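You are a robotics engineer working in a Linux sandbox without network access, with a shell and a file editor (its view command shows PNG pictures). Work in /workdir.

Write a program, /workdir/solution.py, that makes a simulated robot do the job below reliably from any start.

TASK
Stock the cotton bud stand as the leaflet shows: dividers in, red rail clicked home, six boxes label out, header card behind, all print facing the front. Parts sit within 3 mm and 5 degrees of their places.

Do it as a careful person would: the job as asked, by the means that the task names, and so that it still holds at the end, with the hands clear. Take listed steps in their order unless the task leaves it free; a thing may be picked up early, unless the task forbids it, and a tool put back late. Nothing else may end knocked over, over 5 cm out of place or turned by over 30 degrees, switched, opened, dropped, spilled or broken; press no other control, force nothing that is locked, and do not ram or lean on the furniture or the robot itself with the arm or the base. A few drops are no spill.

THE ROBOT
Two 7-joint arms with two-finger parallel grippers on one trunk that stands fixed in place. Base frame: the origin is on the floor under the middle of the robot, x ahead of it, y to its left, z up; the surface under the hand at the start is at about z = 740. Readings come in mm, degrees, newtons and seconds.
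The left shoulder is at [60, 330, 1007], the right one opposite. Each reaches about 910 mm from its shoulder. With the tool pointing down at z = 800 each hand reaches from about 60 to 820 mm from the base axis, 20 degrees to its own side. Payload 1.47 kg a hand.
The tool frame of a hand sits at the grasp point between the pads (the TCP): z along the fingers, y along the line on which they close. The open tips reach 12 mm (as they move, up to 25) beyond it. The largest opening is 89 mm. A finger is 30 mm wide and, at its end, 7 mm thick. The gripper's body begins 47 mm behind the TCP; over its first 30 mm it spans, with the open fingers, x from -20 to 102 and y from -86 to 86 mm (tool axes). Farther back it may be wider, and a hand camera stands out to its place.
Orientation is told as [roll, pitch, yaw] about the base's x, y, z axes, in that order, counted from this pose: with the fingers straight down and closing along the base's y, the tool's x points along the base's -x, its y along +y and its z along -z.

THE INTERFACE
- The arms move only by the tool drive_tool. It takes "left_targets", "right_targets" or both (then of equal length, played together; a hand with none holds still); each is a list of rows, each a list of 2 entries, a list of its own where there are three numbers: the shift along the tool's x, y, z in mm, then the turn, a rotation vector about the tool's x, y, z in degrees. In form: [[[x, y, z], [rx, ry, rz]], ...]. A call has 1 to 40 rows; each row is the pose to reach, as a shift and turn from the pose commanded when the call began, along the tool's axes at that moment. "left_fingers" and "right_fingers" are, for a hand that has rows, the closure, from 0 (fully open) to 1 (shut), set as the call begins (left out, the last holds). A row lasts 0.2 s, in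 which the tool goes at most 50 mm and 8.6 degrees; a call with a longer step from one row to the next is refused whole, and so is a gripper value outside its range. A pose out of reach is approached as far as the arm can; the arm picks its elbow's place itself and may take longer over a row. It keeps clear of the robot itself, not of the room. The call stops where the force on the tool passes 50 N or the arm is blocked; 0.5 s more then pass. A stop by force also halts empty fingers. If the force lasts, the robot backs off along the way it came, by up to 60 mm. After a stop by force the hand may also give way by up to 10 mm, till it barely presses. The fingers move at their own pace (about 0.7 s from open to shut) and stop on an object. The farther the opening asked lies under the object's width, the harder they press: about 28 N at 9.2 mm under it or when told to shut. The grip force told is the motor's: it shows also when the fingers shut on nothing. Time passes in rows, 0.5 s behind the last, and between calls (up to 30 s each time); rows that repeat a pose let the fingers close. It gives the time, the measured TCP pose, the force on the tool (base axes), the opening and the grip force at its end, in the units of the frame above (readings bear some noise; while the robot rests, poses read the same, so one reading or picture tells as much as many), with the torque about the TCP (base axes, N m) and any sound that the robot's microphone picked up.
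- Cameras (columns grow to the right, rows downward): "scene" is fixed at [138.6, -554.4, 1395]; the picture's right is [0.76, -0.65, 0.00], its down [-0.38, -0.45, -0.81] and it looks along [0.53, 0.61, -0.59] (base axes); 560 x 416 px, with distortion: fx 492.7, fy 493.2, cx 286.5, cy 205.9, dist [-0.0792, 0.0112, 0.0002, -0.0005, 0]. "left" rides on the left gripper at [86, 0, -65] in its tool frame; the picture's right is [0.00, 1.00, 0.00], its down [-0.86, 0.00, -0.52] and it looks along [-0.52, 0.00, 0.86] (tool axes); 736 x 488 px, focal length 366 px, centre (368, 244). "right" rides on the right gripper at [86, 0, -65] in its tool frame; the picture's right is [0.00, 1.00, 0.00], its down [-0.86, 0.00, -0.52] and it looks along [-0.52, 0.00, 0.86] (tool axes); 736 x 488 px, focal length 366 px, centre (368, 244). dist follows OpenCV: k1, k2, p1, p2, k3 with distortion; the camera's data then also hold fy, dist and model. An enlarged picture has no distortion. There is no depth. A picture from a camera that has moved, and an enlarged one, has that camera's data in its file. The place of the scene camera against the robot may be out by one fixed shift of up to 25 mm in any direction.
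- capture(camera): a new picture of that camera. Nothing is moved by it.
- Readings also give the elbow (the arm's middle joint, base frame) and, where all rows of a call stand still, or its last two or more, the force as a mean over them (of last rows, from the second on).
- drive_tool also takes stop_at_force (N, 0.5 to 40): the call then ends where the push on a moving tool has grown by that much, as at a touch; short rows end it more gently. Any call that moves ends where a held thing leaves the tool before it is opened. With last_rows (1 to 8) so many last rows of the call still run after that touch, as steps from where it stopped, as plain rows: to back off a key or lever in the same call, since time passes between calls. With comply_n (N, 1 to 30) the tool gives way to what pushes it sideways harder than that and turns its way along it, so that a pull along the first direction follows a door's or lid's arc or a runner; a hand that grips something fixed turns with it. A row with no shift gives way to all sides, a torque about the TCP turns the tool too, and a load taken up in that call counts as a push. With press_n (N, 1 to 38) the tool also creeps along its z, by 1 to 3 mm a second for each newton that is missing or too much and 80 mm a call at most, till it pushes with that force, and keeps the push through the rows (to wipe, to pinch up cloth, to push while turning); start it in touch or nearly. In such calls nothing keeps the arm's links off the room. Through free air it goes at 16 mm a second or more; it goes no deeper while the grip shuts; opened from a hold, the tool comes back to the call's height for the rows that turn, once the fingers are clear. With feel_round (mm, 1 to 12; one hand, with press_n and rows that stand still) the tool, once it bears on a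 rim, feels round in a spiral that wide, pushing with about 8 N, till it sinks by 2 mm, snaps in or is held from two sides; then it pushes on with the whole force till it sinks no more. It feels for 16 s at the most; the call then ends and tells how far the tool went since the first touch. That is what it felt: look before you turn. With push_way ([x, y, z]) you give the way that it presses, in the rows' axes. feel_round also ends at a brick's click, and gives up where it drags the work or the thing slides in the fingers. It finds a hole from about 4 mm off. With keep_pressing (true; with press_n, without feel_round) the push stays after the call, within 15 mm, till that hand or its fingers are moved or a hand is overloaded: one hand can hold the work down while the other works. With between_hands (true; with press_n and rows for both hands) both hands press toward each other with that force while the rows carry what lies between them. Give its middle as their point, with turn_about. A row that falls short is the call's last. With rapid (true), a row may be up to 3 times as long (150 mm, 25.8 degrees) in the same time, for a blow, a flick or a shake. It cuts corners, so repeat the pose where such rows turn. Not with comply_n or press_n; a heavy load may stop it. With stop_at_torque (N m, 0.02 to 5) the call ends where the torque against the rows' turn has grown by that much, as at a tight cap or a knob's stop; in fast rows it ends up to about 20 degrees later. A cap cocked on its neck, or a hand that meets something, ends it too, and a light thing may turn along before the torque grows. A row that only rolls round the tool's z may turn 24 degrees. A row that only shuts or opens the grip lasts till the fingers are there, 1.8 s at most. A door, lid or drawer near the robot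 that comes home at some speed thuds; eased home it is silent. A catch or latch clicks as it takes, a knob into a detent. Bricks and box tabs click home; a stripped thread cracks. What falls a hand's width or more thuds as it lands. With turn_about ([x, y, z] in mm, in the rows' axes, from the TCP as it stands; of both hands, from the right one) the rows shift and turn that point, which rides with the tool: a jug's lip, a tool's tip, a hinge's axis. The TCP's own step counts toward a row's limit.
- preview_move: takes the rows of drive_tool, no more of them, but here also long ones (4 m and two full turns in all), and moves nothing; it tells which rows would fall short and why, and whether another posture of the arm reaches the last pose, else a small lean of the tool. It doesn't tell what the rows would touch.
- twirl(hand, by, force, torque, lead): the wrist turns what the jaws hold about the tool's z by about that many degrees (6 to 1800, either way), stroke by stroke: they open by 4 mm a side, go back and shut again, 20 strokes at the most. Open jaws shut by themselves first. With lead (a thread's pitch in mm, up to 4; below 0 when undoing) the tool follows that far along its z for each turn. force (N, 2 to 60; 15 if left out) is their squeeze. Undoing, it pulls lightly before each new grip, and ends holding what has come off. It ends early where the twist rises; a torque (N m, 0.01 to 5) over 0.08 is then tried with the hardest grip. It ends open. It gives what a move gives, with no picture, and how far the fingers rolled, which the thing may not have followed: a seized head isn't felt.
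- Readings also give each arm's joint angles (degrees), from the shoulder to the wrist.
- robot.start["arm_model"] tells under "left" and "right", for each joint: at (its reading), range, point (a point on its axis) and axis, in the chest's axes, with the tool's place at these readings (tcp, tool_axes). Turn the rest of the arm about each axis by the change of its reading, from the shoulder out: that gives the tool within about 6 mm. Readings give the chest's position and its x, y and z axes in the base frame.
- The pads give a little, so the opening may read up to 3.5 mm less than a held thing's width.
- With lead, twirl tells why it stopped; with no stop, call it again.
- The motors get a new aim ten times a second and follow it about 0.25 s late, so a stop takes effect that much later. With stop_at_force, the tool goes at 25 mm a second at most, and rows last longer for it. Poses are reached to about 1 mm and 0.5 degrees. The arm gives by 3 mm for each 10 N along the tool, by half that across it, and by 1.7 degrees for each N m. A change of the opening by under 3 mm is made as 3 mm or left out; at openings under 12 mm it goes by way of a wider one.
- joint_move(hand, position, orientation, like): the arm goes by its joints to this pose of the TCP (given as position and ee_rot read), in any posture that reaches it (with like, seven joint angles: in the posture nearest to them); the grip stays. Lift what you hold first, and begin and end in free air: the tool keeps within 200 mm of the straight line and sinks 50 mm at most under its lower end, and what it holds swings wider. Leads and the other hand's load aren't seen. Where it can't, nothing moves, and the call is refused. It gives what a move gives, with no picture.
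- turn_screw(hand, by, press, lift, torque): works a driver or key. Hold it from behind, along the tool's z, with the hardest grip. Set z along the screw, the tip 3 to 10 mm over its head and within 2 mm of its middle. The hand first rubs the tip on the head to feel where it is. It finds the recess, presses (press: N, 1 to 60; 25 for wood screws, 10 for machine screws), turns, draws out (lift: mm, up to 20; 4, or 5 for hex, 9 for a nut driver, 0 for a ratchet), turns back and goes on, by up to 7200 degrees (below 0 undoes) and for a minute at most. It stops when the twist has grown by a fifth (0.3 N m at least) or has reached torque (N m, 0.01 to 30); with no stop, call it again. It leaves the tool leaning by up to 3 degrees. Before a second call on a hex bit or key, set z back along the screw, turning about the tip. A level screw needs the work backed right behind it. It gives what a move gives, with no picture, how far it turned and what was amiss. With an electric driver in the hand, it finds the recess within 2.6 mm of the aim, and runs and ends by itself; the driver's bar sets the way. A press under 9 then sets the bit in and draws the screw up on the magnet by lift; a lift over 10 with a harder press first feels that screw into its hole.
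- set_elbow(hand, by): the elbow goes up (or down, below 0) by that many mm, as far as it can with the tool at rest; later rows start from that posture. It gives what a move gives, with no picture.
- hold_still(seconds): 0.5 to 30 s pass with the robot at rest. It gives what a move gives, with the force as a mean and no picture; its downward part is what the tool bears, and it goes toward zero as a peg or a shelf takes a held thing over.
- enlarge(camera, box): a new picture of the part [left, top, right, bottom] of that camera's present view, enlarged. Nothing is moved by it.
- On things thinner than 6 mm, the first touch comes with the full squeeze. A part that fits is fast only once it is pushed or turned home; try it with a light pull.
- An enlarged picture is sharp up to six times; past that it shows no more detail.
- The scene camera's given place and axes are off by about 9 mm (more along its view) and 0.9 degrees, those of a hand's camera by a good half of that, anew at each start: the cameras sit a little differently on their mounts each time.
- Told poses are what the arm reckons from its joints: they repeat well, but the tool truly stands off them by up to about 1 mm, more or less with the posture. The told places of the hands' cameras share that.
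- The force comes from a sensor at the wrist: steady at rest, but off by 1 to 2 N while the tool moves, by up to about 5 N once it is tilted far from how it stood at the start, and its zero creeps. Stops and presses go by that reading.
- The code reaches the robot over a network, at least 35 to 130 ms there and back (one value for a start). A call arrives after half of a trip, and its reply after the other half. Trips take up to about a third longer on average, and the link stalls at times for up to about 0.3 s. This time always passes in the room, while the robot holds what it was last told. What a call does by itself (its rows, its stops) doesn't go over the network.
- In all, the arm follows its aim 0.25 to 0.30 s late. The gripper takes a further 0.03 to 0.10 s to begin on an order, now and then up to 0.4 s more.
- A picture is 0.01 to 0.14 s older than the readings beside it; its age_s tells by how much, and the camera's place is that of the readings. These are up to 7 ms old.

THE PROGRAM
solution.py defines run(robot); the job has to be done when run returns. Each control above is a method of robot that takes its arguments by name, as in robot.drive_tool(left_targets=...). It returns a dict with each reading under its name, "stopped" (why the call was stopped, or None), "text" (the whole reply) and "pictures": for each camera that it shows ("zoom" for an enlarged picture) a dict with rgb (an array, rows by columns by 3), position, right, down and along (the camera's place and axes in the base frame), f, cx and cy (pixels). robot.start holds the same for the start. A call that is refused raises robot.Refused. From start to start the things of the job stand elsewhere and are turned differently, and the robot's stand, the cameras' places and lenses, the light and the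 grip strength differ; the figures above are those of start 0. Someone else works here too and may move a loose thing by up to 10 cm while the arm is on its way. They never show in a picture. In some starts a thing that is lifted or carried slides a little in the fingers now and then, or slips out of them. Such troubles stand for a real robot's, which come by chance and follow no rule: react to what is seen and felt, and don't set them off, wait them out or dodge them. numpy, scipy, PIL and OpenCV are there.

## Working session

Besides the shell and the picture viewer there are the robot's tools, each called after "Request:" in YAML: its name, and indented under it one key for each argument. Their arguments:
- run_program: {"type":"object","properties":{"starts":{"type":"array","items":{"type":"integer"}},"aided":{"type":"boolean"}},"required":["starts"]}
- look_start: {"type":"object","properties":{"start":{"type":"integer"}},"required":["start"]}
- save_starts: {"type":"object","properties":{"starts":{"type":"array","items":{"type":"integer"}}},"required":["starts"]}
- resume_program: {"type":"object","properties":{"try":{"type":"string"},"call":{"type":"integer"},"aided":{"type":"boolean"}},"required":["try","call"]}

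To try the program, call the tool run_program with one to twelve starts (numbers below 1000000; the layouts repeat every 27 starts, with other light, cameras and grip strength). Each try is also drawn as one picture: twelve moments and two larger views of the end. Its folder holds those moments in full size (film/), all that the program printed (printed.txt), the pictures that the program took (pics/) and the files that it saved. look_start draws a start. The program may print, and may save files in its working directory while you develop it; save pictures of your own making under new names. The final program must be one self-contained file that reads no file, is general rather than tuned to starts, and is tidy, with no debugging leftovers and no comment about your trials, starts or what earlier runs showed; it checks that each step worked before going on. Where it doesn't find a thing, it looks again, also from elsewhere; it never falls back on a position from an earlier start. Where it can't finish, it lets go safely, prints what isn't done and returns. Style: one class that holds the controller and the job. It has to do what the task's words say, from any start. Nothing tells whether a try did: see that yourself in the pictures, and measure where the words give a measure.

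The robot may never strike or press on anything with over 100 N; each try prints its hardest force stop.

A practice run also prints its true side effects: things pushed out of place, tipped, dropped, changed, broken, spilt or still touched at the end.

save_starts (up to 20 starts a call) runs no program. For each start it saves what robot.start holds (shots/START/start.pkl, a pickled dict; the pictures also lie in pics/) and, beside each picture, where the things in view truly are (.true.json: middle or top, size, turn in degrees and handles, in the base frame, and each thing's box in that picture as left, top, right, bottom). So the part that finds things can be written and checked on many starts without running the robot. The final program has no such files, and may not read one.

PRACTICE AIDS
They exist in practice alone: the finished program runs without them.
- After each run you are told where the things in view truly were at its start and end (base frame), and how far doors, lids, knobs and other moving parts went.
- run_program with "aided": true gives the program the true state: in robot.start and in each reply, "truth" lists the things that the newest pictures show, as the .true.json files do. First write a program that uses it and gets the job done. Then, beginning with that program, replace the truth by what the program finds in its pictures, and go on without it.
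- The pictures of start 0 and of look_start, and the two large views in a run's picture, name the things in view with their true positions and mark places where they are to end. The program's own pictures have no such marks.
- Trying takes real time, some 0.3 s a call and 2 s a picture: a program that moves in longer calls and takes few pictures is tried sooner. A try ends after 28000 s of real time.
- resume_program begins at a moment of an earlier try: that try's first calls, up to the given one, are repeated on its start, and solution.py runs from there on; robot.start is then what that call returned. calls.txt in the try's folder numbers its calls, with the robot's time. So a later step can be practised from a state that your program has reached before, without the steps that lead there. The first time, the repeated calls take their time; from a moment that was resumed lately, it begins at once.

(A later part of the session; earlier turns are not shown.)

```bash
cd /workdir && cat src/a_shapes.py
```

```text
"""Stocks the cotton bud stand: dividers, price rail, six boxes, header card.

Things are found by fitting models of their edges to the hand cameras' pictures; the stand serves
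to calibrate those cameras. Grasps and paths are planned against a model of everything in view.
While one hand puts a part in, the other one watches it from the side.

Poses are 4 x 4 matrices in mm. A thing's own frame lies in the middle of its underside, with x
along its length, y toward its back and z up.
"""
import heapq
from contextlib import suppress
from functools import lru_cache
from itertools import combinations, islice, product
from types import SimpleNamespace as Record

import cv2
import numpy as np
from scipy import ndimage
from scipy.spatial import ConvexHull, KDTree
from scipy.spatial.transform import Rotation

X, Y, Z = np.eye(3)
HANDS = ('left', 'right')
OTHER = {'left': 'right', 'right': 'left'}
SIDE = {'left': 1, 'right': -1}
TABLE = 740.0
TOOL_DOWN = np.diag([-1.0, 1.0, -1.0])
FULL_OPENING = 88.7
WRIST_REACH, UTMOST_REACH = 641.0, 647.0

# Heights and ledges in the stand's frame.
LOW_FLOOR, HIGH_FLOOR, RIB = 18.0, 66.0, 6.0
DIVIDER_SEAT, RAIL_SEAT, CARD_SEAT = 6.0, 6.0, 36.0
LANE = 115.0
GROOVE_Y, CARD_Y = -70.3, 71.3
REST_SLOT = 20.0
LIFT = {'divider': 32, 'rail': 20, 'box': 14, 'card': 32}
RUB = {'divider': 1.6, 'rail': 2.2, 'card': 3.0}

# How far a fit may move a camera (mm, degrees), or a thing that may lie anyhow.
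FIXED, LOOSE = (1e-3, 1e-3), (1.0, 0.15)
FREE = np.full(6, 4.0)

# Ways in which the colour falls across an edge, from its inside to its outside.
GREY = np.array([1, 1, 1]) / 3
DARK = -GREY
YELLOW = np.array([0.4, 0.4, -0.8])
RED = np.array([1.0, -1.0, 0.0])
WOOD = np.array([0.9, 0.0, -0.9])
ANY = np.zeros(3)


def shift(x=0.0, y=0.0, z=0.0):
    return np.array([[1, 0, 0, x], [0, 1, 0, y], [0, 0, 1, z], [0, 0, 0, 1]], float)


def turn(axis, degrees, about=(0.0, 0.0, 0.0)):
    pose = shift()
    pose[:3, :3] = cv2.Rodrigues(np.radians(degrees) * np.asarray(axis, float))[0]
    pose[:3, 3] = about - pose[:3, :3] @ about
    return pose


def frame(x_axis, y_axis, z_axis, origin):
    return np.vstack([np.column_stack([x_axis, y_axis, z_axis, origin]), [0, 0, 0, 1]])


def inv(pose):
    return np.linalg.inv(pose)


def carry(pose, points):
    return (pose[:3, :3] @ np.transpose(points)).T + pose[:3, 3]


def unit(vectors):
    return vectors / (np.linalg.norm(vectors, axis=-1, keepdims=True) + 1e-12)


def to_step(pose):
    """A pose as six numbers: its shift and its rotation vector in degrees."""
    return np.concatenate([pose[:3, 3], np.degrees(cv2.Rodrigues(pose[:3, :3])[0].ravel())])


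def from_step(step):
    return shift(*step[:3]) @ turn(step[3:], 1.0)


def gap(a, b):
    """How far two poses lie apart, in mm and in degrees."""
    step = to_step(inv(a) @ b)
    return np.linalg.norm(step[:3]), np.linalg.norm(step[3:])


def between(a, b, mm, degrees):
    """Poses on the straight way from a to b, the last one being b."""
    step = to_step(inv(a) @ b)
    count = int(max(np.linalg.norm(step[:3]) / mm, np.linalg.norm(step[3:]) / degrees)) + 1
    return [a @ from_step(step * k / count) for k in range(1, count + 1)]


def levelled(pose):
    """The nearest pose that stands upright on the table."""
    return shift(*pose[:2, 3], TABLE) @ turn(Z, np.degrees(np.arctan2(pose[1, 0], pose[0, 0])))


def upright(pose):
    """The pose of a plate that no longer leans to either face."""
    return pose @ turn(X, -np.degrees(np.arctan2(pose[2, 1], pose[2, 2])))


def moved(thing, move=np.eye(4), **changes):
    """A copy of a thing, or of any record with a pose."""
    return Record(**{**vars(thing), 'pose': move @ thing.pose, **changes})


def centre(thing):
    return carry(thing.pose, thing.model.middle)


def block(xs, ys, zs):
    return np.array(list(product(xs, ys, zs)), float)


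def grid(span, step):
    steps = np.arange(-round(span / step), round(span / step) + 1) * step
    return np.array(list(product(steps, steps)), float)


def bulk(bodies, spacing):
    """Convex bodies, given by their corners, as eight planes each and as points along their edges."""
    solids, rims = [], []
    for corners in bodies:
        planes = ConvexHull(corners).equations
        planes = planes[np.unique(planes.round(3) + 0.0, axis=0, return_index=True)[1]]
        solids.append(np.resize(planes, (8, 4)))
        on = np.abs(corners @ planes[:, :3].T + planes[:, 3]) < 1e-3
        for (a, on_a), (b, on_b) in combinations(zip(corners, on), 2):
            if (on_a & on_b).sum() > 1:
                rims.append(np.linspace(a, b, int(np.linalg.norm(b - a) / spacing) + 2))
    return Record(solids=np.array(solids), rims=np.unique(np.vstack(rims).round(2), axis=0))


def joined(placed):
    """One bulk of several, each given with its pose."""
    return Record(solids=np.vstack([each.solids @ inv(pose) for each, pose in placed]),
                  rims=np.vstack([carry(pose, each.rims) for each, pose in placed]))


def solids_of(things):
    return np.vstack([np.zeros((0, 8, 4))] + [thing.model.solids @ inv(thing.pose) for thing in things])


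def distance(points, solids):
    """How far each point at least lies from the nearest solid; below zero inside it."""
    planes = solids.transpose(1, 0, 2).reshape(-1, 4).astype(np.float32)
    heights = planes[:, :3] @ points.reshape(-1, 3).T.astype(np.float32) + planes[:, 3:]
    return heights.reshape(8, len(solids), -1).max(0).min(0).reshape(points.shape[:-1])


def clearance(mover, poses, around, enough=10.0):
    """How near a bulk comes to another one in these poses, where that is less than enough."""
    placed = np.vstack([carry(pose, mover.rims) for pose in poses])
    low, high = placed.min(0) - enough, placed.max(0) + enough
    normals = around.solids[..., :3]
    apart = (normals @ (low + high) - np.abs(normals) @ (high - low)) / 2 + around.solids[..., 3]
    solids = around.solids[(apart < 0).all(1)]
    rims = around.rims[((around.rims > low) & (around.rims < high)).all(1)]
    least = min(distance(placed, solids).min(), enough) if len(solids) else enough
    if len(rims) and least > 0:
        least = min(least, distance(np.vstack([carry(inv(pose), rims) for pose in poses]), mover.solids).min())
    return least


def hidden(points, eye, solids):
    """Which points a solid hides from the eye."""
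    planes = solids.transpose(1, 0, 2).reshape(-1, 4)
    start = (planes[:, :3] @ points.T + planes[:, 3:] + 0.3).astype(np.float32)
    rate = (planes[:, :3] @ eye + planes[:, 3] + 0.3).astype(np.float32)[:, None] - start
    crossing = -start / np.where(np.abs(rate) < 1e-6, 1e-6, rate)
    enters = np.where(rate < 0, crossing, 0).reshape(8, len(solids), len(points)).max(0)
    leaves = np.where(rate < 0, 1, crossing).reshape(8, len(solids), len(points)).min(0)
    return (np.maximum(enters, 0) < np.minimum(leaves, 1)).any(0)


def edge(a, b, outward, colour=GREY, sides=(ANY, ANY), ridge=False):
    """A line on a thing: a step in colour, or a ridge; sides are the normals of the faces that meet in it."""
    return Record(a=np.array(a, float), b=np.array(b, float), outward=outward, colour=colour,
                  sides=sides, ridge=ridge)


def imprint(points, beside, normal, colour):
    """Print on a face: at its points there is more of a colour than at those moved beside them."""
    return Record(points=np.vstack([points, points + beside]), normal=normal, colour=colour)


def shape(bodies, edges, spacing, prints=(), **more):
    """A kind of thing: its convex bodies, its print, and points along the edges that a picture shows."""
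    owners, points = [], []
    for line in edges:
        count = max(1, round(np.linalg.norm(line.b - line.a) / spacing))
        owners += [line] * count
        points += [line.a + (line.b - line.a) * (k + 0.5) / count for k in range(count)]
    columns = {name: np.array([getattr(line, name) for line in owners])
               for name in ('outward', 'colour', 'sides', 'ridge')}
    lines = np.array([(e.a, e.b) for e in edges if np.linalg.norm(e.b - e.a) > 27])
    return Record(corners=bodies[0], middle=bodies[0].mean(0), points=np.array(points), lines=lines,
                  along=unit(np.array([e.b - e.a for e in owners])), prints=prints,
                  **vars(bulk(bodies, 6)), **columns, **more)


def plate(outline, thickness, colour, spacing, **more):
    """A shape that has this outline in x and z, given counterclockwise, all through its y."""
    ring = np.array([[x, 0, z] for x, z in outline], float)
    normals = unit(np.cross(Y, np.roll(ring, -1, 0) - ring))
    half, edges = Y * thickness / 2, []
    for a, b, normal, before in zip(ring, np.roll(ring, -1, 0), normals, np.roll(normals, 1, 0)):
        edges.append(edge(a - half, a + half, normal + before, colour, (normal, before)))
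        for s in (1, -1):
            edges.append(edge(a + s * half, b + s * half, normal + s * Y, colour, (normal, s * Y)))
    return shape([np.vstack([ring - half, ring + half])], edges, spacing, thickness=thickness, **more)


def slab(length, thickness, height, colour, spacing, **more):
    outline = [(-length / 2, 0), (length / 2, 0), (length / 2, height), (-length / 2, height)]
    return plate(outline, thickness, colour, spacing, **more)


def stand_shape():
    low, high = LOW_FLOOR, HIGH_FLOOR
    bodies = [block((-174.5, 174.5), (-80.5, 80.5), (0, low)),
              block((-174.5, 174.5), (-1.4, 80.5), (0, high))]
    edges = [edge((-169, -73.9, low), (169, -73.9, low), Y),
             edge((-169, -80.5, low), (169, -80.5, low), -Y),
             edge((-99, 69.1, high), (99, 69.1, high), Y),
             edge((-99, 73.55, high), (99, 73.55, high), -Y),
             edge((-169, 80.5, high), (169, 80.5, high), Y)]
    for s in (1, -1):
        for x, outward in ((55.0 * s, s * X), (60.05 * s, -s * X)):
            edges += [edge((x, -65, low), (x, -22, low), outward),
                      edge((x, -1.4, low + 3), (x, -1.4, high - 3), outward),
                      edge((x, 3, high), (x, 47, high), outward),
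                      edge((x, 53, high), (x, 61, high), outward)]
        edges += [edge((56.5 * s, 62.3, high), (58.5 * s, 62.3, high), -Y),
                  edge((100.5 * s, 70.5, high), (100.5 * s, 72.2, high), -s * X)]
        for front, back, top in ((-80.5, -1.4, low + 14), (-1.4, 80.5, high + 14)):
            bodies.append(block((170.7 * s, 174.5 * s), (front, back), (0, top)))
            for x, outward in ((174.5 * s, s * X), (170.7 * s, -s * X)):
                edges.append(edge((x, front + 1, top), (x, back - 2, top), outward))
    for lane in (-LANE, 0, LANE):
        edges.append(edge((lane - 53, -66.65, low), (lane + 53, -66.65, low), -Y))
        for y, top in ((-18.75, low + RIB), (-0.15, high + RIB), (49.9, high + RIB)):
            for s in (1, -1):
                edges.append(edge((lane - 45, y + 1.3 * s, top), (lane + 45, y + 1.3 * s, top), s * Y))
    for y, top in ((-18.75, low + RIB), (-0.15, high + RIB), (49.9, high + RIB)):
        bodies.append(block((-170, 170), (y - 1.2, y + 1.2), (0, top)))
    return shape(bodies, edges, 6)


def box_shape():
    """A box is clear; it is known by its lid's rim, sticker and tabs, and by its labels."""
    top, edges = 76.0, []
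    for s in (1, -1):
        edges += [edge((-50, 21 * s, top), (50, 21 * s, top), s * Y, ridge=True),
                  edge((-50, 21.3 * s, 0.3), (50, 21.3 * s, 0.3), s * Y - Z, ANY),
                  edge((-36 - 14 * s, 21.5 * s, 63.5), (50, 21.5 * s, 63.5), Z),
                  edge((-36 - 14 * s, 21.5 * s, 15), (50, 21.5 * s, 15), -Z),
                  edge((45 * s, -6, top), (45 * s, 6, top), -s * X),
                  edge((53.5 * s, -6, 66.5), (53.5 * s, 6, 66.5), Z, DARK, ridge=True),
                  edge((53.5 * s, -6, 57.5), (53.5 * s, 6, 57.5), -Z),
                  edge((53.5 * s, -19, 0), (53.5 * s, 19, 0), s * X - Z, ANY)]
        for t in (1, -1):
            edges += [edge((53 * s, 9 * t, top), (53 * s, 19 * t, top), s * X, ridge=True),
                      edge((46 * s, 7 * t, top), (51 * s, 7 * t, top), t * Y),
                      edge((53.3 * s, 21.3 * t, 20), (53.3 * s, 21.3 * t, 62), s * X + t * Y, ANY, (s * X, t * Y))]
    for y, left, right, low, high in ((-21.5, -52, -24, 15, 63.5), (21.5, -43.6, -12.3, 29.4, 46.3)):
        edges += [edge((left + 2, y, z), (right - 2, y, z), way * Z, DARK) for z, way in ((low, -1), (high, 1))]
        edges += [edge((x, y, low + 2), (x, y, high - 2), way * X, DARK) for x, way in ((left, -1), (right, 1))]
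    angles = np.linspace(0, 2 * np.pi, 41)
    oval = np.column_stack([20 + 20.05 * np.cos(angles), 13.05 * np.sin(angles), 0 * angles + top])
    edges += [edge(a, b, unit(np.cross(b - a, Z)), YELLOW) for a, b in zip(oval, oval[1:])]
    prints = [imprint(block(np.arange(8, 33, 3), np.arange(-8, 9, 4), [top]), -40 * X, Z, YELLOW),
              imprint(block(np.arange(-48, -27, 3), [-21.5], np.arange(19, 61, 4)), 76 * X, -Y, DARK),
              imprint(block(np.arange(-41, -14, 2), [21.5], np.arange(32, 45, 4)), 56 * X, Y, DARK)]
    return shape([block((-53.5, 53.5), (-21.5, 21.5), (0, top))], edges, 3.5, prints, thickness=43.0)


def leaflet_shape():
    corners = np.array([(-210, -96.5, 0), (210, -96.5, 0), (210, 38, 265), (-210, 38, 265)], float)
    edges = [edge(a, b, unit(a + b - 2 * corners.mean(0)))
             for a, b in zip(corners, np.roll(corners, -1, 0))]
    return shape([np.vstack([corners, corners[:2] * (1, -1, 1)])], edges, 12)


SHAPES = {
    'stand': stand_shape(),
    'box': box_shape(),
    'leaflet': leaflet_shape(),
    'divider': plate([(-63.5, 0), (63.5, 0), (63.5, 105), (10, 105), (-63.5, 50)], 4, ANY, 4),
    'rail': slab(338, 6, 32, RED, 6, prints=[
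        imprint(block(x + np.arange(-32, 33, 4), [-3], (20, 23, 26)), -15 * Z, -Y, GREY) for x in (-112, 0, 112)]),
    'card': slab(200, 4, 190, DARK, 7, prints=[
        imprint(block(np.arange(-70, 71, 2), [-2], (157, 160, 163)), -130 * Z, -Y, GREY)]),
    'divider rest': slab(150, 50, 30, WOOD, 6),
    'rail rest': slab(360, 40, 14, WOOD, 10),
    'card rest': slab(220, 75, 30, WOOD, 8),
}
BODY_CORNERS = np.vstack([block((-22, 22), (-52, 52), [-47]), [(110, 0, -58)]])
FOREARM = bulk([block((-55, 405), (-55, 55), (-55, 55))], 25)


def stocked(parts):
    """The shape of the stand with parts in it, each given by its shape and its pose in the stand."""
    placed = [(SHAPES['stand'], np.eye(4))] + parts
    whole = {**vars(SHAPES['stand']), **vars(joined(placed))}
    whole['points'] = np.vstack([carry(pose, each.points) for each, pose in placed])
    for name in ('outward', 'along', 'sides'):
        whole[name] = np.concatenate([getattr(each, name) @ pose[:3, :3].T for each, pose in placed])
    for name in ('colour', 'ridge'):
        whole[name] = np.concatenate([getattr(each, name) for each, _ in placed])
    return Record(**whole)


def fingertip(opening):
    """How far the tips reach beyond the TCP."""
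    return np.sqrt(55.0 ** 2 - (opening / 2 - 8.5) ** 2) - 30


@lru_cache(None)
def gripper(opening):
    """The hand's bulk in the tool frame, fingers first."""
    pad, tip = opening / 2, fingertip(opening)
    swing = np.arcsin((pad - 8.5) / 55) + np.radians(26.5)
    knuckle = 35 + 56 * np.sin(swing), 56 * np.cos(swing) - 91
    fingers = []
    for half, profile in (
            (15, [(pad, tip), (pad + 7, tip), (pad + 7, tip - 10), (pad, tip - 10)]),
            (15, [(pad, tip - 10), (pad + 14, tip - 10), (pad + 14, tip - 42), (pad, tip - 42)]),
            (15, [(pad, tip - 42), (pad + 14, tip - 42), (pad + 33, tip - 57), (pad + 33, tip - 66),
                  (pad, tip - 66)]),
            (7, [(pad + 33, tip - 57), knuckle, (50, -95), (pad, tip - 66)])):
        for s in (1, -1):
            fingers.append(np.array([(x, y * s, z) for x in (-half, half) for y, z in profile]))
    body = [np.vstack([block((-22, 22), (-52, 52), [-47]), block((-38, 38), (-52, 52), (-95, -160))]),
            np.vstack([block((70, 110), (-15, 15), (-58, -102)), block([35], (-15, 15), (-112, -138))]),
            block((-58, -35), (-25, 25), (-82, -122)),
            block((-42, 42), (-42, 42), (-160, -280))]
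    return bulk(fingers + body, 16)


@lru_cache(None)
def grasps(kind, anyhow=False):
    """Ways to pinch a part: the tool's pose in the part's frame, the width held, and a cost.

    The fingers take the faces and come from above. Anyhow, they come from all sides, and they may
    also take the upper and the lower edge; the divider's edges only near its low end.
    """
    model, found = SHAPES[kind], []
    middle, size = model.rims.mean(0) * (1, 0, 1), np.ptp(model.corners, axis=0).max()
    rims = bulk([model.corners], 1).rims
    pad = block(np.arange(-13.5, 14, 3), [0], np.arange(-37, 0, 2))
    tilts = np.array([8, 15, 22, 30, 40, 50, 60, 65, 70, 75, 80, 90])
    tilts = np.arange(0, 360, 15) if anyhow else np.r_[0, tilts, -tilts]
    edgewise = turn(Y, -18.4 * (kind == 'divider')) @ turn(X, 90)
    for closing, tilt, across in product([np.eye(4), edgewise][:1 + anyhow], tilts, range(-12, 13, 1 + anyhow)):
        axes = closing @ turn(Y, tilt) @ frame(*TOOL_DOWN, 0 * X)
        ray = middle + across * size / 24 * axes[:3, 0] + np.outer(np.arange(-220, 220, 0.25), axes[:3, 2])
        inside = ray[distance(ray, model.solids) <= 0]
        depths = (10, 12, 15, 18, 26, 34, 42) + (model.thickness - 0.5,) * (closing is edgewise)
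        for entry, depth in product(inside[:1], depths):
            tips = shift(*entry) @ axes @ shift(z=depth)
            touched = pad[distance(carry(tips, pad), model.solids) <= 0]
            own = carry(inv(tips), rims)
            held = own[(np.abs(own[:, 0]) < 15) & (own[:, 2] < 0), 1]
            if len(touched) < (20 if closing is edgewise else 28) or not len(held) or np.ptp(held) > 80:
                continue
            width = round(np.ptp(held))
            lever = np.linalg.norm((carry(tips, touched.mean(0)) - middle) * (1, anyhow, anyhow))
            cost = lever / np.sqrt(touched.var(0).sum()) / 4 + 45 / len(touched) + 20 / depth
            for spin in (0, 180):
                tool = tips @ shift(0, (held.max() + held.min()) / 2, -fingertip(width)) @ turn(Z, spin)
                found.append(Record(tool=tool, depth=depth, width=width, cost=cost))
    return found
```

```bash
cd /workdir && cat src/b_motion.py
```

```text
class Stocker:
    """Drives both arms, keeps a model of the table, and does the job."""

    def __init__(self, robot):
        self.robot = robot
        self.state = robot.start
        chest = frame(*np.array(self.state['chest axes']), self.state['chest position'])
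        self.arms, self.mount = {}, {}
        for hand in HANDS:
            model, picture = self.state['arm_model'][hand], self.state['pictures'][hand]
            self.arms[hand] = Record(
                at=np.radians(model['at']), limits=np.radians(model['range']) + np.radians([7, -7]),
                points=carry(chest, model['point']), axes=unit(model['axis'] @ chest[:3, :3].T),
                tool=chest @ frame(*np.array(model['tool_axes']), model['tcp']))
            camera = frame(picture['right'], picture['down'], picture['along'], picture['position'])
            self.mount[hand] = inv(self.tool(hand)) @ from_step(to_step(camera))
        self.aimed = {hand: self.tool(hand) for hand in HANDS}
        self.white, self.calibrated, self.things = {}, [], {}
        self.fences = [block((280, 1200), (-1200, 1200), (TABLE, TABLE + 210)),
                       block((800, 1200), (-1200, 1200), (TABLE, TABLE + 280))]
        self.slots = self.places()
        self.held, self.surveyed, self.setbacks = None, False, 0

    # ---- The robot ----

    def tool(self, hand):
        turned = Rotation.from_euler('xyz', self.state[hand + '_ee_rot'], degrees=True).as_matrix()
        return frame(*(turned @ TOOL_DOWN).T, self.state[hand + '_position'])

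    def joints(self, hand):
        return np.radians(self.state[hand + '_joint angles'])

    def opening(self, hand):
        return int(np.clip(round(self.state[hand + '_grip_width']), 0, 88))

    def force(self, hand):
        return np.array(self.state[hand + '_wrist_force'])

    def holds(self, hand):
        return self.held is not None and self.held.hand == hand

    def call(self, control, goals=None, **arguments):
        """Uses a control, notes what each hand was last told, and notices when the held part is gone."""
        self.state = getattr(self.robot, control)(**arguments)
        for hand, goal in (goals or {}).items():
            self.aimed[hand] = self.tool(hand) if self.state['stopped'] else goal
        if self.held:
            hand, part, grasp = self.held.hand, self.held.part, self.held.grasp
            part.pose = self.tool(hand) @ inv(grasp.tool)
            if (f'({hand} hand): the held thing left' in (self.state['stopped'] or '')
                    or self.state[hand + '_grip_width'] < grasp.width * 0.6):
                self.lay(part, part.pose)
                self.held, part.lost = None, True
                raise RuntimeError(f'the {part.name} slipped out of the fingers')

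    def settle(self, seconds=0.5):
        self.call('hold_still', seconds=seconds)

    def play(self, hand, way, touch=None, opening=None):
        """Goes through poses, one a row; tells whether it got to the last one unstopped."""
        more = {'stop_at_force': touch} if touch else {}
        if opening is not None:
            more[hand + '_fingers'] = float(np.clip(1 - opening / FULL_OPENING, 0, 1))
        for first in range(0, len(way), 40):
            poses = way[first:first + 40]
            rows = [to_step(inv(self.aimed[hand]) @ pose).reshape(2, 3).tolist() for pose in poses]
            self.call('drive_tool', {hand: poses[-1]}, **{hand + '_targets': rows}, **more)
            if self.state['stopped']:
                return False
        return True

    def drive(self, hand, goal, pace=25.0, touch=None, opening=None):
        """Goes straight to a pose, at pace mm a row; tells whether it got there unstopped."""
        return self.play(hand, between(self.aimed[hand], goal, pace, min(pace / 2, 7.0)), touch, opening)

    def move(self, hand, goal, pace=25.0, touch=None, opening=None):
        """Goes straight to a pose through free air."""
        self.arrive(hand, goal, self.drive(hand, goal, pace, touch, opening))

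    def arrive(self, hand, goal, unstopped):
        mm, degrees = gap(self.tool(hand), goal)
        if not unstopped or mm > 5 or degrees > 2.5:
            raise RuntimeError(f'the {hand} hand did not get through')

    def trim(self, hand, goal, point):
        """Makes up for what the arm has missed of a pose, as it shows at a point of the tool frame."""
        for _ in range(4):
            miss = carry(goal, point) - carry(self.tool(hand), point)
            if np.linalg.norm(miss[:2]) < 0.12:
                break
            self.drive(hand, shift(*miss[:2]) @ self.aimed[hand])

    def fingers(self, hand, opening):
        self.play(hand, [self.aimed[hand]] * 3, opening=opening)

    # ---- Kinematics ----

    def forward(self, hand, joints):
        """The tool's pose, and a point on and the direction of each joint's axis."""
        arm, pose, points, axes = self.arms[hand], np.eye(4), [], []
        for point, axis, angle in zip(arm.points, arm.axes, np.degrees(joints - arm.at)):
            points.append(carry(pose, point))
            axes.append(pose[:3, :3] @ axis)
            pose = pose @ turn(axis, angle, point)
        return pose @ arm.tool, np.array(points), np.array(axes)

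    def solve(self, hand, goal, joints, ease=0):
        """Joint angles for a pose, or None; the first ease steps also raise the elbow."""
        for step in range(ease + 20):
            tool, points, axes = self.forward(hand, joints)
            twist = cv2.Rodrigues(goal[:3, :3] @ tool[:3, :3].T)[0].ravel()
            error = np.r_[(goal[:3, 3] - tool[:3, 3]) / 300, twist]
            if step >= ease and np.linalg.norm(error) < 5e-4:
                return joints
            jacobian = np.vstack([np.cross(axes, tool[:3, 3] - points).T / 300, axes.T])
            pull = -joints * Z[[0, 0, 2, 0, 0, 0, 0]] * (step < ease)
            change = pull + jacobian.T @ np.linalg.solve(
                jacobian @ jacobian.T + 2e-4 * np.eye(6), error - jacobian @ pull)
            change *= min(1, 0.5 / (np.abs(change).max() + 1e-9))
            joints = np.clip(joints + change, *self.arms[hand].limits.T)
        return None

    def postures(self, hand, goal):
        """Joint angles that reach a pose with the elbow up and the wrist not flipped over."""
        arm = self.arms[hand]
        wrist = carry(goal, (0, 0, -247)) - arm.points[0]
        for forearm, extra in product(np.radians([0, 70, -70]), (0, 2 * np.pi)):
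            seed = np.array([np.arctan2(wrist[1], wrist[0]) * arm.axes[0, 2], 0.2, 0, 1.6, forearm, 1.0, 0])
            spin = inv(self.forward(hand, seed)[0]) @ goal
            seed[6] = np.arctan2(spin[0, 1] - spin[1, 0], spin[0, 0] + spin[1, 1])
            if extra and abs(seed[6]) < 2.2:
                continue
            seed[6] -= extra * np.sign(seed[6])
            joints = self.solve(hand, goal, seed, ease=10)
            if joints is not None and abs(joints[2]) < 0.7 and abs(joints[4]) < 2.0 and abs(joints[6]) < 2.8:
                yield joints

    def stretch(self, hand, tools):
        """The least distance from shoulder to wrist that these poses ask for."""
        tools = np.asarray(tools)
        flange = tools[..., :3, 3] - 247 * tools[..., :3, 2] - self.arms[hand].points[0]
        along = (flange * tools[..., :3, 2]).sum(-1)
        return np.hypot(along, np.sqrt(np.abs((flange ** 2).sum(-1) - along ** 2)) - 76)

    # ---- Room to move ----

    def limb(self, hand, joints, opening):
        """The bulk of a forearm and its hand in a posture."""
        tool, points, _ = self.forward(hand, joints)
        along = unit(points[4] - points[3])
        across = unit(np.cross(along, X + Y / 3 + Z / 7))
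        return joined([(FOREARM, frame(along, across, np.cross(along, across), points[3])), (gripper(opening), tool)])

    def obstacles(self, hand, *but, arm=True):
        """All that a hand must keep clear of, but for the named things and what it holds."""
        but += (self.held.part.name,) if self.holds(hand) else ()
        placed = [(thing.model, thing.pose) for thing in self.things.values()
                  if thing.name not in but and not thing.lost]
        placed.append((bulk([block((150, 1500), (-1500, 1500), (0, TABLE))] + self.fences, 1e4), np.eye(4)))
        if arm:
            other = OTHER[hand]
            limb = self.limb(other, self.joints(other), self.opening(other))
            placed.append((limb, self.tool(other) @ inv(self.forward(other, self.joints(other))[0])))
        return joined(placed)

    def arm_clear(self, hand, joints, around):
        points = self.forward(hand, joints)[1]
        return distance(np.linspace(points[3], points[4], 8), around.solids).min() > 62

    def follow(self, hand, joints, tools, around):
        """The joint angles at the end of straight moves through these poses, or None."""
        for a, b in zip(tools, tools[1:]):
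            for pose in between(a, b, 70, 12):
                joints = self.solve(hand, pose, joints)
                if joints is None or not self.arm_clear(hand, joints, around):
                    return None
        return joints

    def posture_for(self, hand, tools, around):
        """Joint angles at the first pose from which the arm gets through the others, or None."""
        for joints in self.postures(hand, tools[0]):
            if self.arm_clear(hand, joints, around) and self.follow(hand, joints, tools, around) is not None:
                return joints
        return None

    def traveller(self, hand):
        """A hand as it is about to set out: its pose, its posture, and its bulk with that of its load."""
        load = [(self.held.part.model, inv(self.held.grasp.tool))] if self.holds(hand) else []
        return Record(hand=hand, pose=self.tool(hand), joints=self.joints(hand), loaded=bool(load),
                      bulk=joined([(gripper(self.opening(hand)), np.eye(4))] + load))

    def sweep(self, hand, first, last, loaded=False):
        """The tool's poses between two postures; a load goes straight, and turns about the vertical."""
        shares = np.linspace(0, 1, int(np.abs(last - first).max() / 0.06) + 2)
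        tools = [self.forward(hand, first + share * (last - first))[0] for share in shares]
        if not loaded:
            return tools
        spin = sum(to_step(b @ inv(a))[5] for a, b in zip(tools, tools[1:]))
        tilt, way = to_step(inv(turn(Z, spin) @ tools[0]) @ tools[-1])[3:], (tools[-1] - tools[0])[:3, 3]
        shares = np.linspace(0, 1, int(max(np.linalg.norm(way) / 20, (abs(spin) + np.linalg.norm(tilt)) / 6)) + 2)
        return [shift(*way * t) @ turn(Z, spin * t, tools[0][:3, 3]) @ tools[0] @ turn(tilt, t) for t in shares]

    def exits(self, hand, pose, mover, around):
        """Ways from a pose out into free air that need no turning, the cheapest first."""
        along = unit(np.cross(pose[:3, 1], Z) + 1e-3 * pose[:3, 2] * (1, 1, 0))
        axes = np.array([30 * along, 30 * np.cross(Z, along), 16 * Z])
        least, farthest = min(clearance(mover, [pose], around) - 1.5, 8), max(self.stretch(hand, pose), WRIST_REACH)
        queue, done, ends = [(0.0, (0, 0, 0), None, [pose, pose])], set(), []
        while queue and queue[0][0] < 420:
            cost, cell, _, way = heapq.heappop(queue)
            if cell in done or cost and self.stretch(hand, way[-1]) > farthest:
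                continue
            room = clearance(mover, between(*way[-2:], 12, 5), around, 20)
            if room < least:
                continue
            done.add(cell)
            end = way[-1][:3, 3]
            if (all(np.linalg.norm(end - other) > 12 + cost / 4 for other in ends)
                    and clearance(mover, way[-1:], around, 20) >= 20):
                ends.append(end)
                yield Record(cost=cost, way=way, least=least, end=end, joints=None, tried=False)
            for step in product((0, 1, -1), (0, 1, -1), (0, 1, 2)):
                onward = tuple(np.add(cell, step))
                if onward not in done:
                    price = np.linalg.norm(step @ axes) * (1 + (20 - room) / 25)
                    heapq.heappush(queue, (cost + price, onward, cell, way + [shift(*onward @ axes) @ pose]))

    def open_up(self, hand, exit_, joints, mover, around):
        """Straightens a way out, and tells whether the arm can follow it."""
        if not exit_.tried:
            way, rest = exit_.way[:1], exit_.way[2:]
            while rest:
                far = next(k for k in range(len(rest) - 1, -1, -1) if k == 0 or clearance(
                    mover, between(way[-1], rest[k], 12, 5), around) >= exit_.least)
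                way, rest = way + [rest[far]], rest[far + 1:]
            exit_.way, exit_.joints, exit_.tried = way, self.follow(hand, joints, way, around), True
        return exit_.joints is not None

    def route(self, traveller, goal, posture, around):
        """A way to a pose: out into free air, across, and in again; or None."""
        hand, mover = traveller.hand, traveller.bulk
        sources = [self.exits(hand, pose, mover, around) for pose in (traveller.pose, goal)]
        outs, ins, refused = [], [], set()
        for number in (1, 5, 15, 45):
            for known, source in zip((outs, ins), sources):
                known += islice(source, number - len(known))
            pairs = sorted(product(outs, ins), key=lambda pair: (
                pair[0].cost + pair[1].cost + 0.7 * np.linalg.norm(pair[0].end - pair[1].end)))
            for out, into in pairs:
                if ((id(out), id(into)) in refused or not self.open_up(hand, out, traveller.joints, mover, around)
                        or not self.open_up(hand, into, posture, mover, around)):
                    continue
                refused.add((id(out), id(into)))
                tools = self.sweep(hand, out.joints, into.joints, traveller.loaded)
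                order = np.argsort((np.arange(len(tools)) + 2) % 5, kind='stable')
                if any(clearance(mover, [tools[i]], around, 17) < 17 for i in order):
                    continue
                if (self.follow(hand, out.joints, tools, around) is not None if traveller.loaded else all(
                        self.arm_clear(hand, joints, around) for joints in np.linspace(out.joints, into.joints, 12))):
                    return Record(out=out, into=into, tools=tools)
        return None

    def travel(self, hand, goal, posture):
        """Takes a hand and its load to a pose; failing a direct route, it goes home first, and then the other hand."""
        if max(gap(self.tool(hand), goal)) < 2:
            return
        for next_ in (hand, OTHER[hand], None):
            route = self.route(self.traveller(hand), goal, posture, self.obstacles(hand))
            if route:
                return self.pass_along(hand, route)
            if next_ == hand or next_ and not self.holds(next_):
                self.go_home(next_)
        raise RuntimeError(f'the {hand} hand has no free route')

    def pass_along(self, hand, route):
        for pose in route.out.way[1:]:
            self.move(hand, pose, pace=12)
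        first, last, end = route.out.joints, route.into.joints, route.into.way[-1]
        if self.holds(hand):
            self.arrive(hand, end, self.play(hand, route.tools[1:-1] + [end]))
        else:
            turns = np.abs(last - first) * (1, 1, 1, 1, 1, 1, 0.4)
            for joints in np.linspace(first, last, int(turns.max()) + 2)[1:]:
                self.swing(hand, end if np.allclose(joints, last) else self.forward(hand, joints)[0], joints)
        for pose in route.into.way[-2::-1]:
            self.move(hand, pose, pace=12)

    def swing(self, hand, pose, joints):
        """Goes to a pose by the joints, or in rows along the same way where that is refused."""
        angles = Rotation.from_matrix(pose[:3, :3] @ TOOL_DOWN).as_euler('xyz', degrees=True)
        try:
            self.call('joint_move', {hand: pose}, hand=hand, position=pose[:3, 3].tolist(),
                      orientation=angles.tolist(), like=np.degrees(joints).tolist())
        except self.robot.Refused:
            tools = [self.aimed[hand]] + self.sweep(hand, self.joints(hand), joints)[1:-1] + [pose]
            self.play(hand, [step for a, b in zip(tools, tools[1:]) for step in between(a, b, 45, 8)])
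        self.arrive(hand, pose, not self.state['stopped'])

    def home(self, hand):
        pose = shift(400, 330 * SIDE[hand], TABLE + 420) @ turn(Z, 180) @ frame(*TOOL_DOWN, 0 * X)
        return pose, next(self.postures(hand, pose))

    def at_home(self, hand):
        return max(gap(self.tool(hand), self.home(hand)[0])) < 5

    def go_home(self, hand):
        """Takes a hand up and to its own side, if there is a route."""
        if not self.at_home(hand):
            route = self.route(self.traveller(hand), *self.home(hand), self.obstacles(hand))
            if route:
                self.pass_along(hand, route)

    def aim(self, hand, target, eye, spin=0):
        """Brings a hand's camera near to eye, looking at target, its wrist spun by about so much."""
        around, mover, options = self.obstacles(hand), self.traveller(hand).bulk, []
        toward = unit((self.arms[hand].points[0] - target) * (1, 1, 0))
        for nearer, higher, extra in product((0, 50, 100, 160, 230), (0, 50, 110, 180), (0, 20, -20, 45, -45, 80, -80)):
            place = eye + nearer * toward + higher * Z
            along = unit(target - place)
            right = unit(np.cross(along, Z - toward))
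            camera = frame(right, np.cross(along, right), along, place) @ turn(Z, spin + extra)
            options.append((nearer + higher + abs(extra) * 1.5, camera @ turn(X, -5) @ inv(self.mount[hand])))
        for _, pose in sorted(options, key=lambda option: option[0]):
            if self.stretch(hand, pose) < WRIST_REACH - 10 and clearance(mover, [pose], around, 35) >= 35:
                posture = self.posture_for(hand, [pose], around)
                if posture is not None:
                    return self.travel(hand, pose, posture)
        raise RuntimeError(f'the {hand} camera has no place to look from')
```

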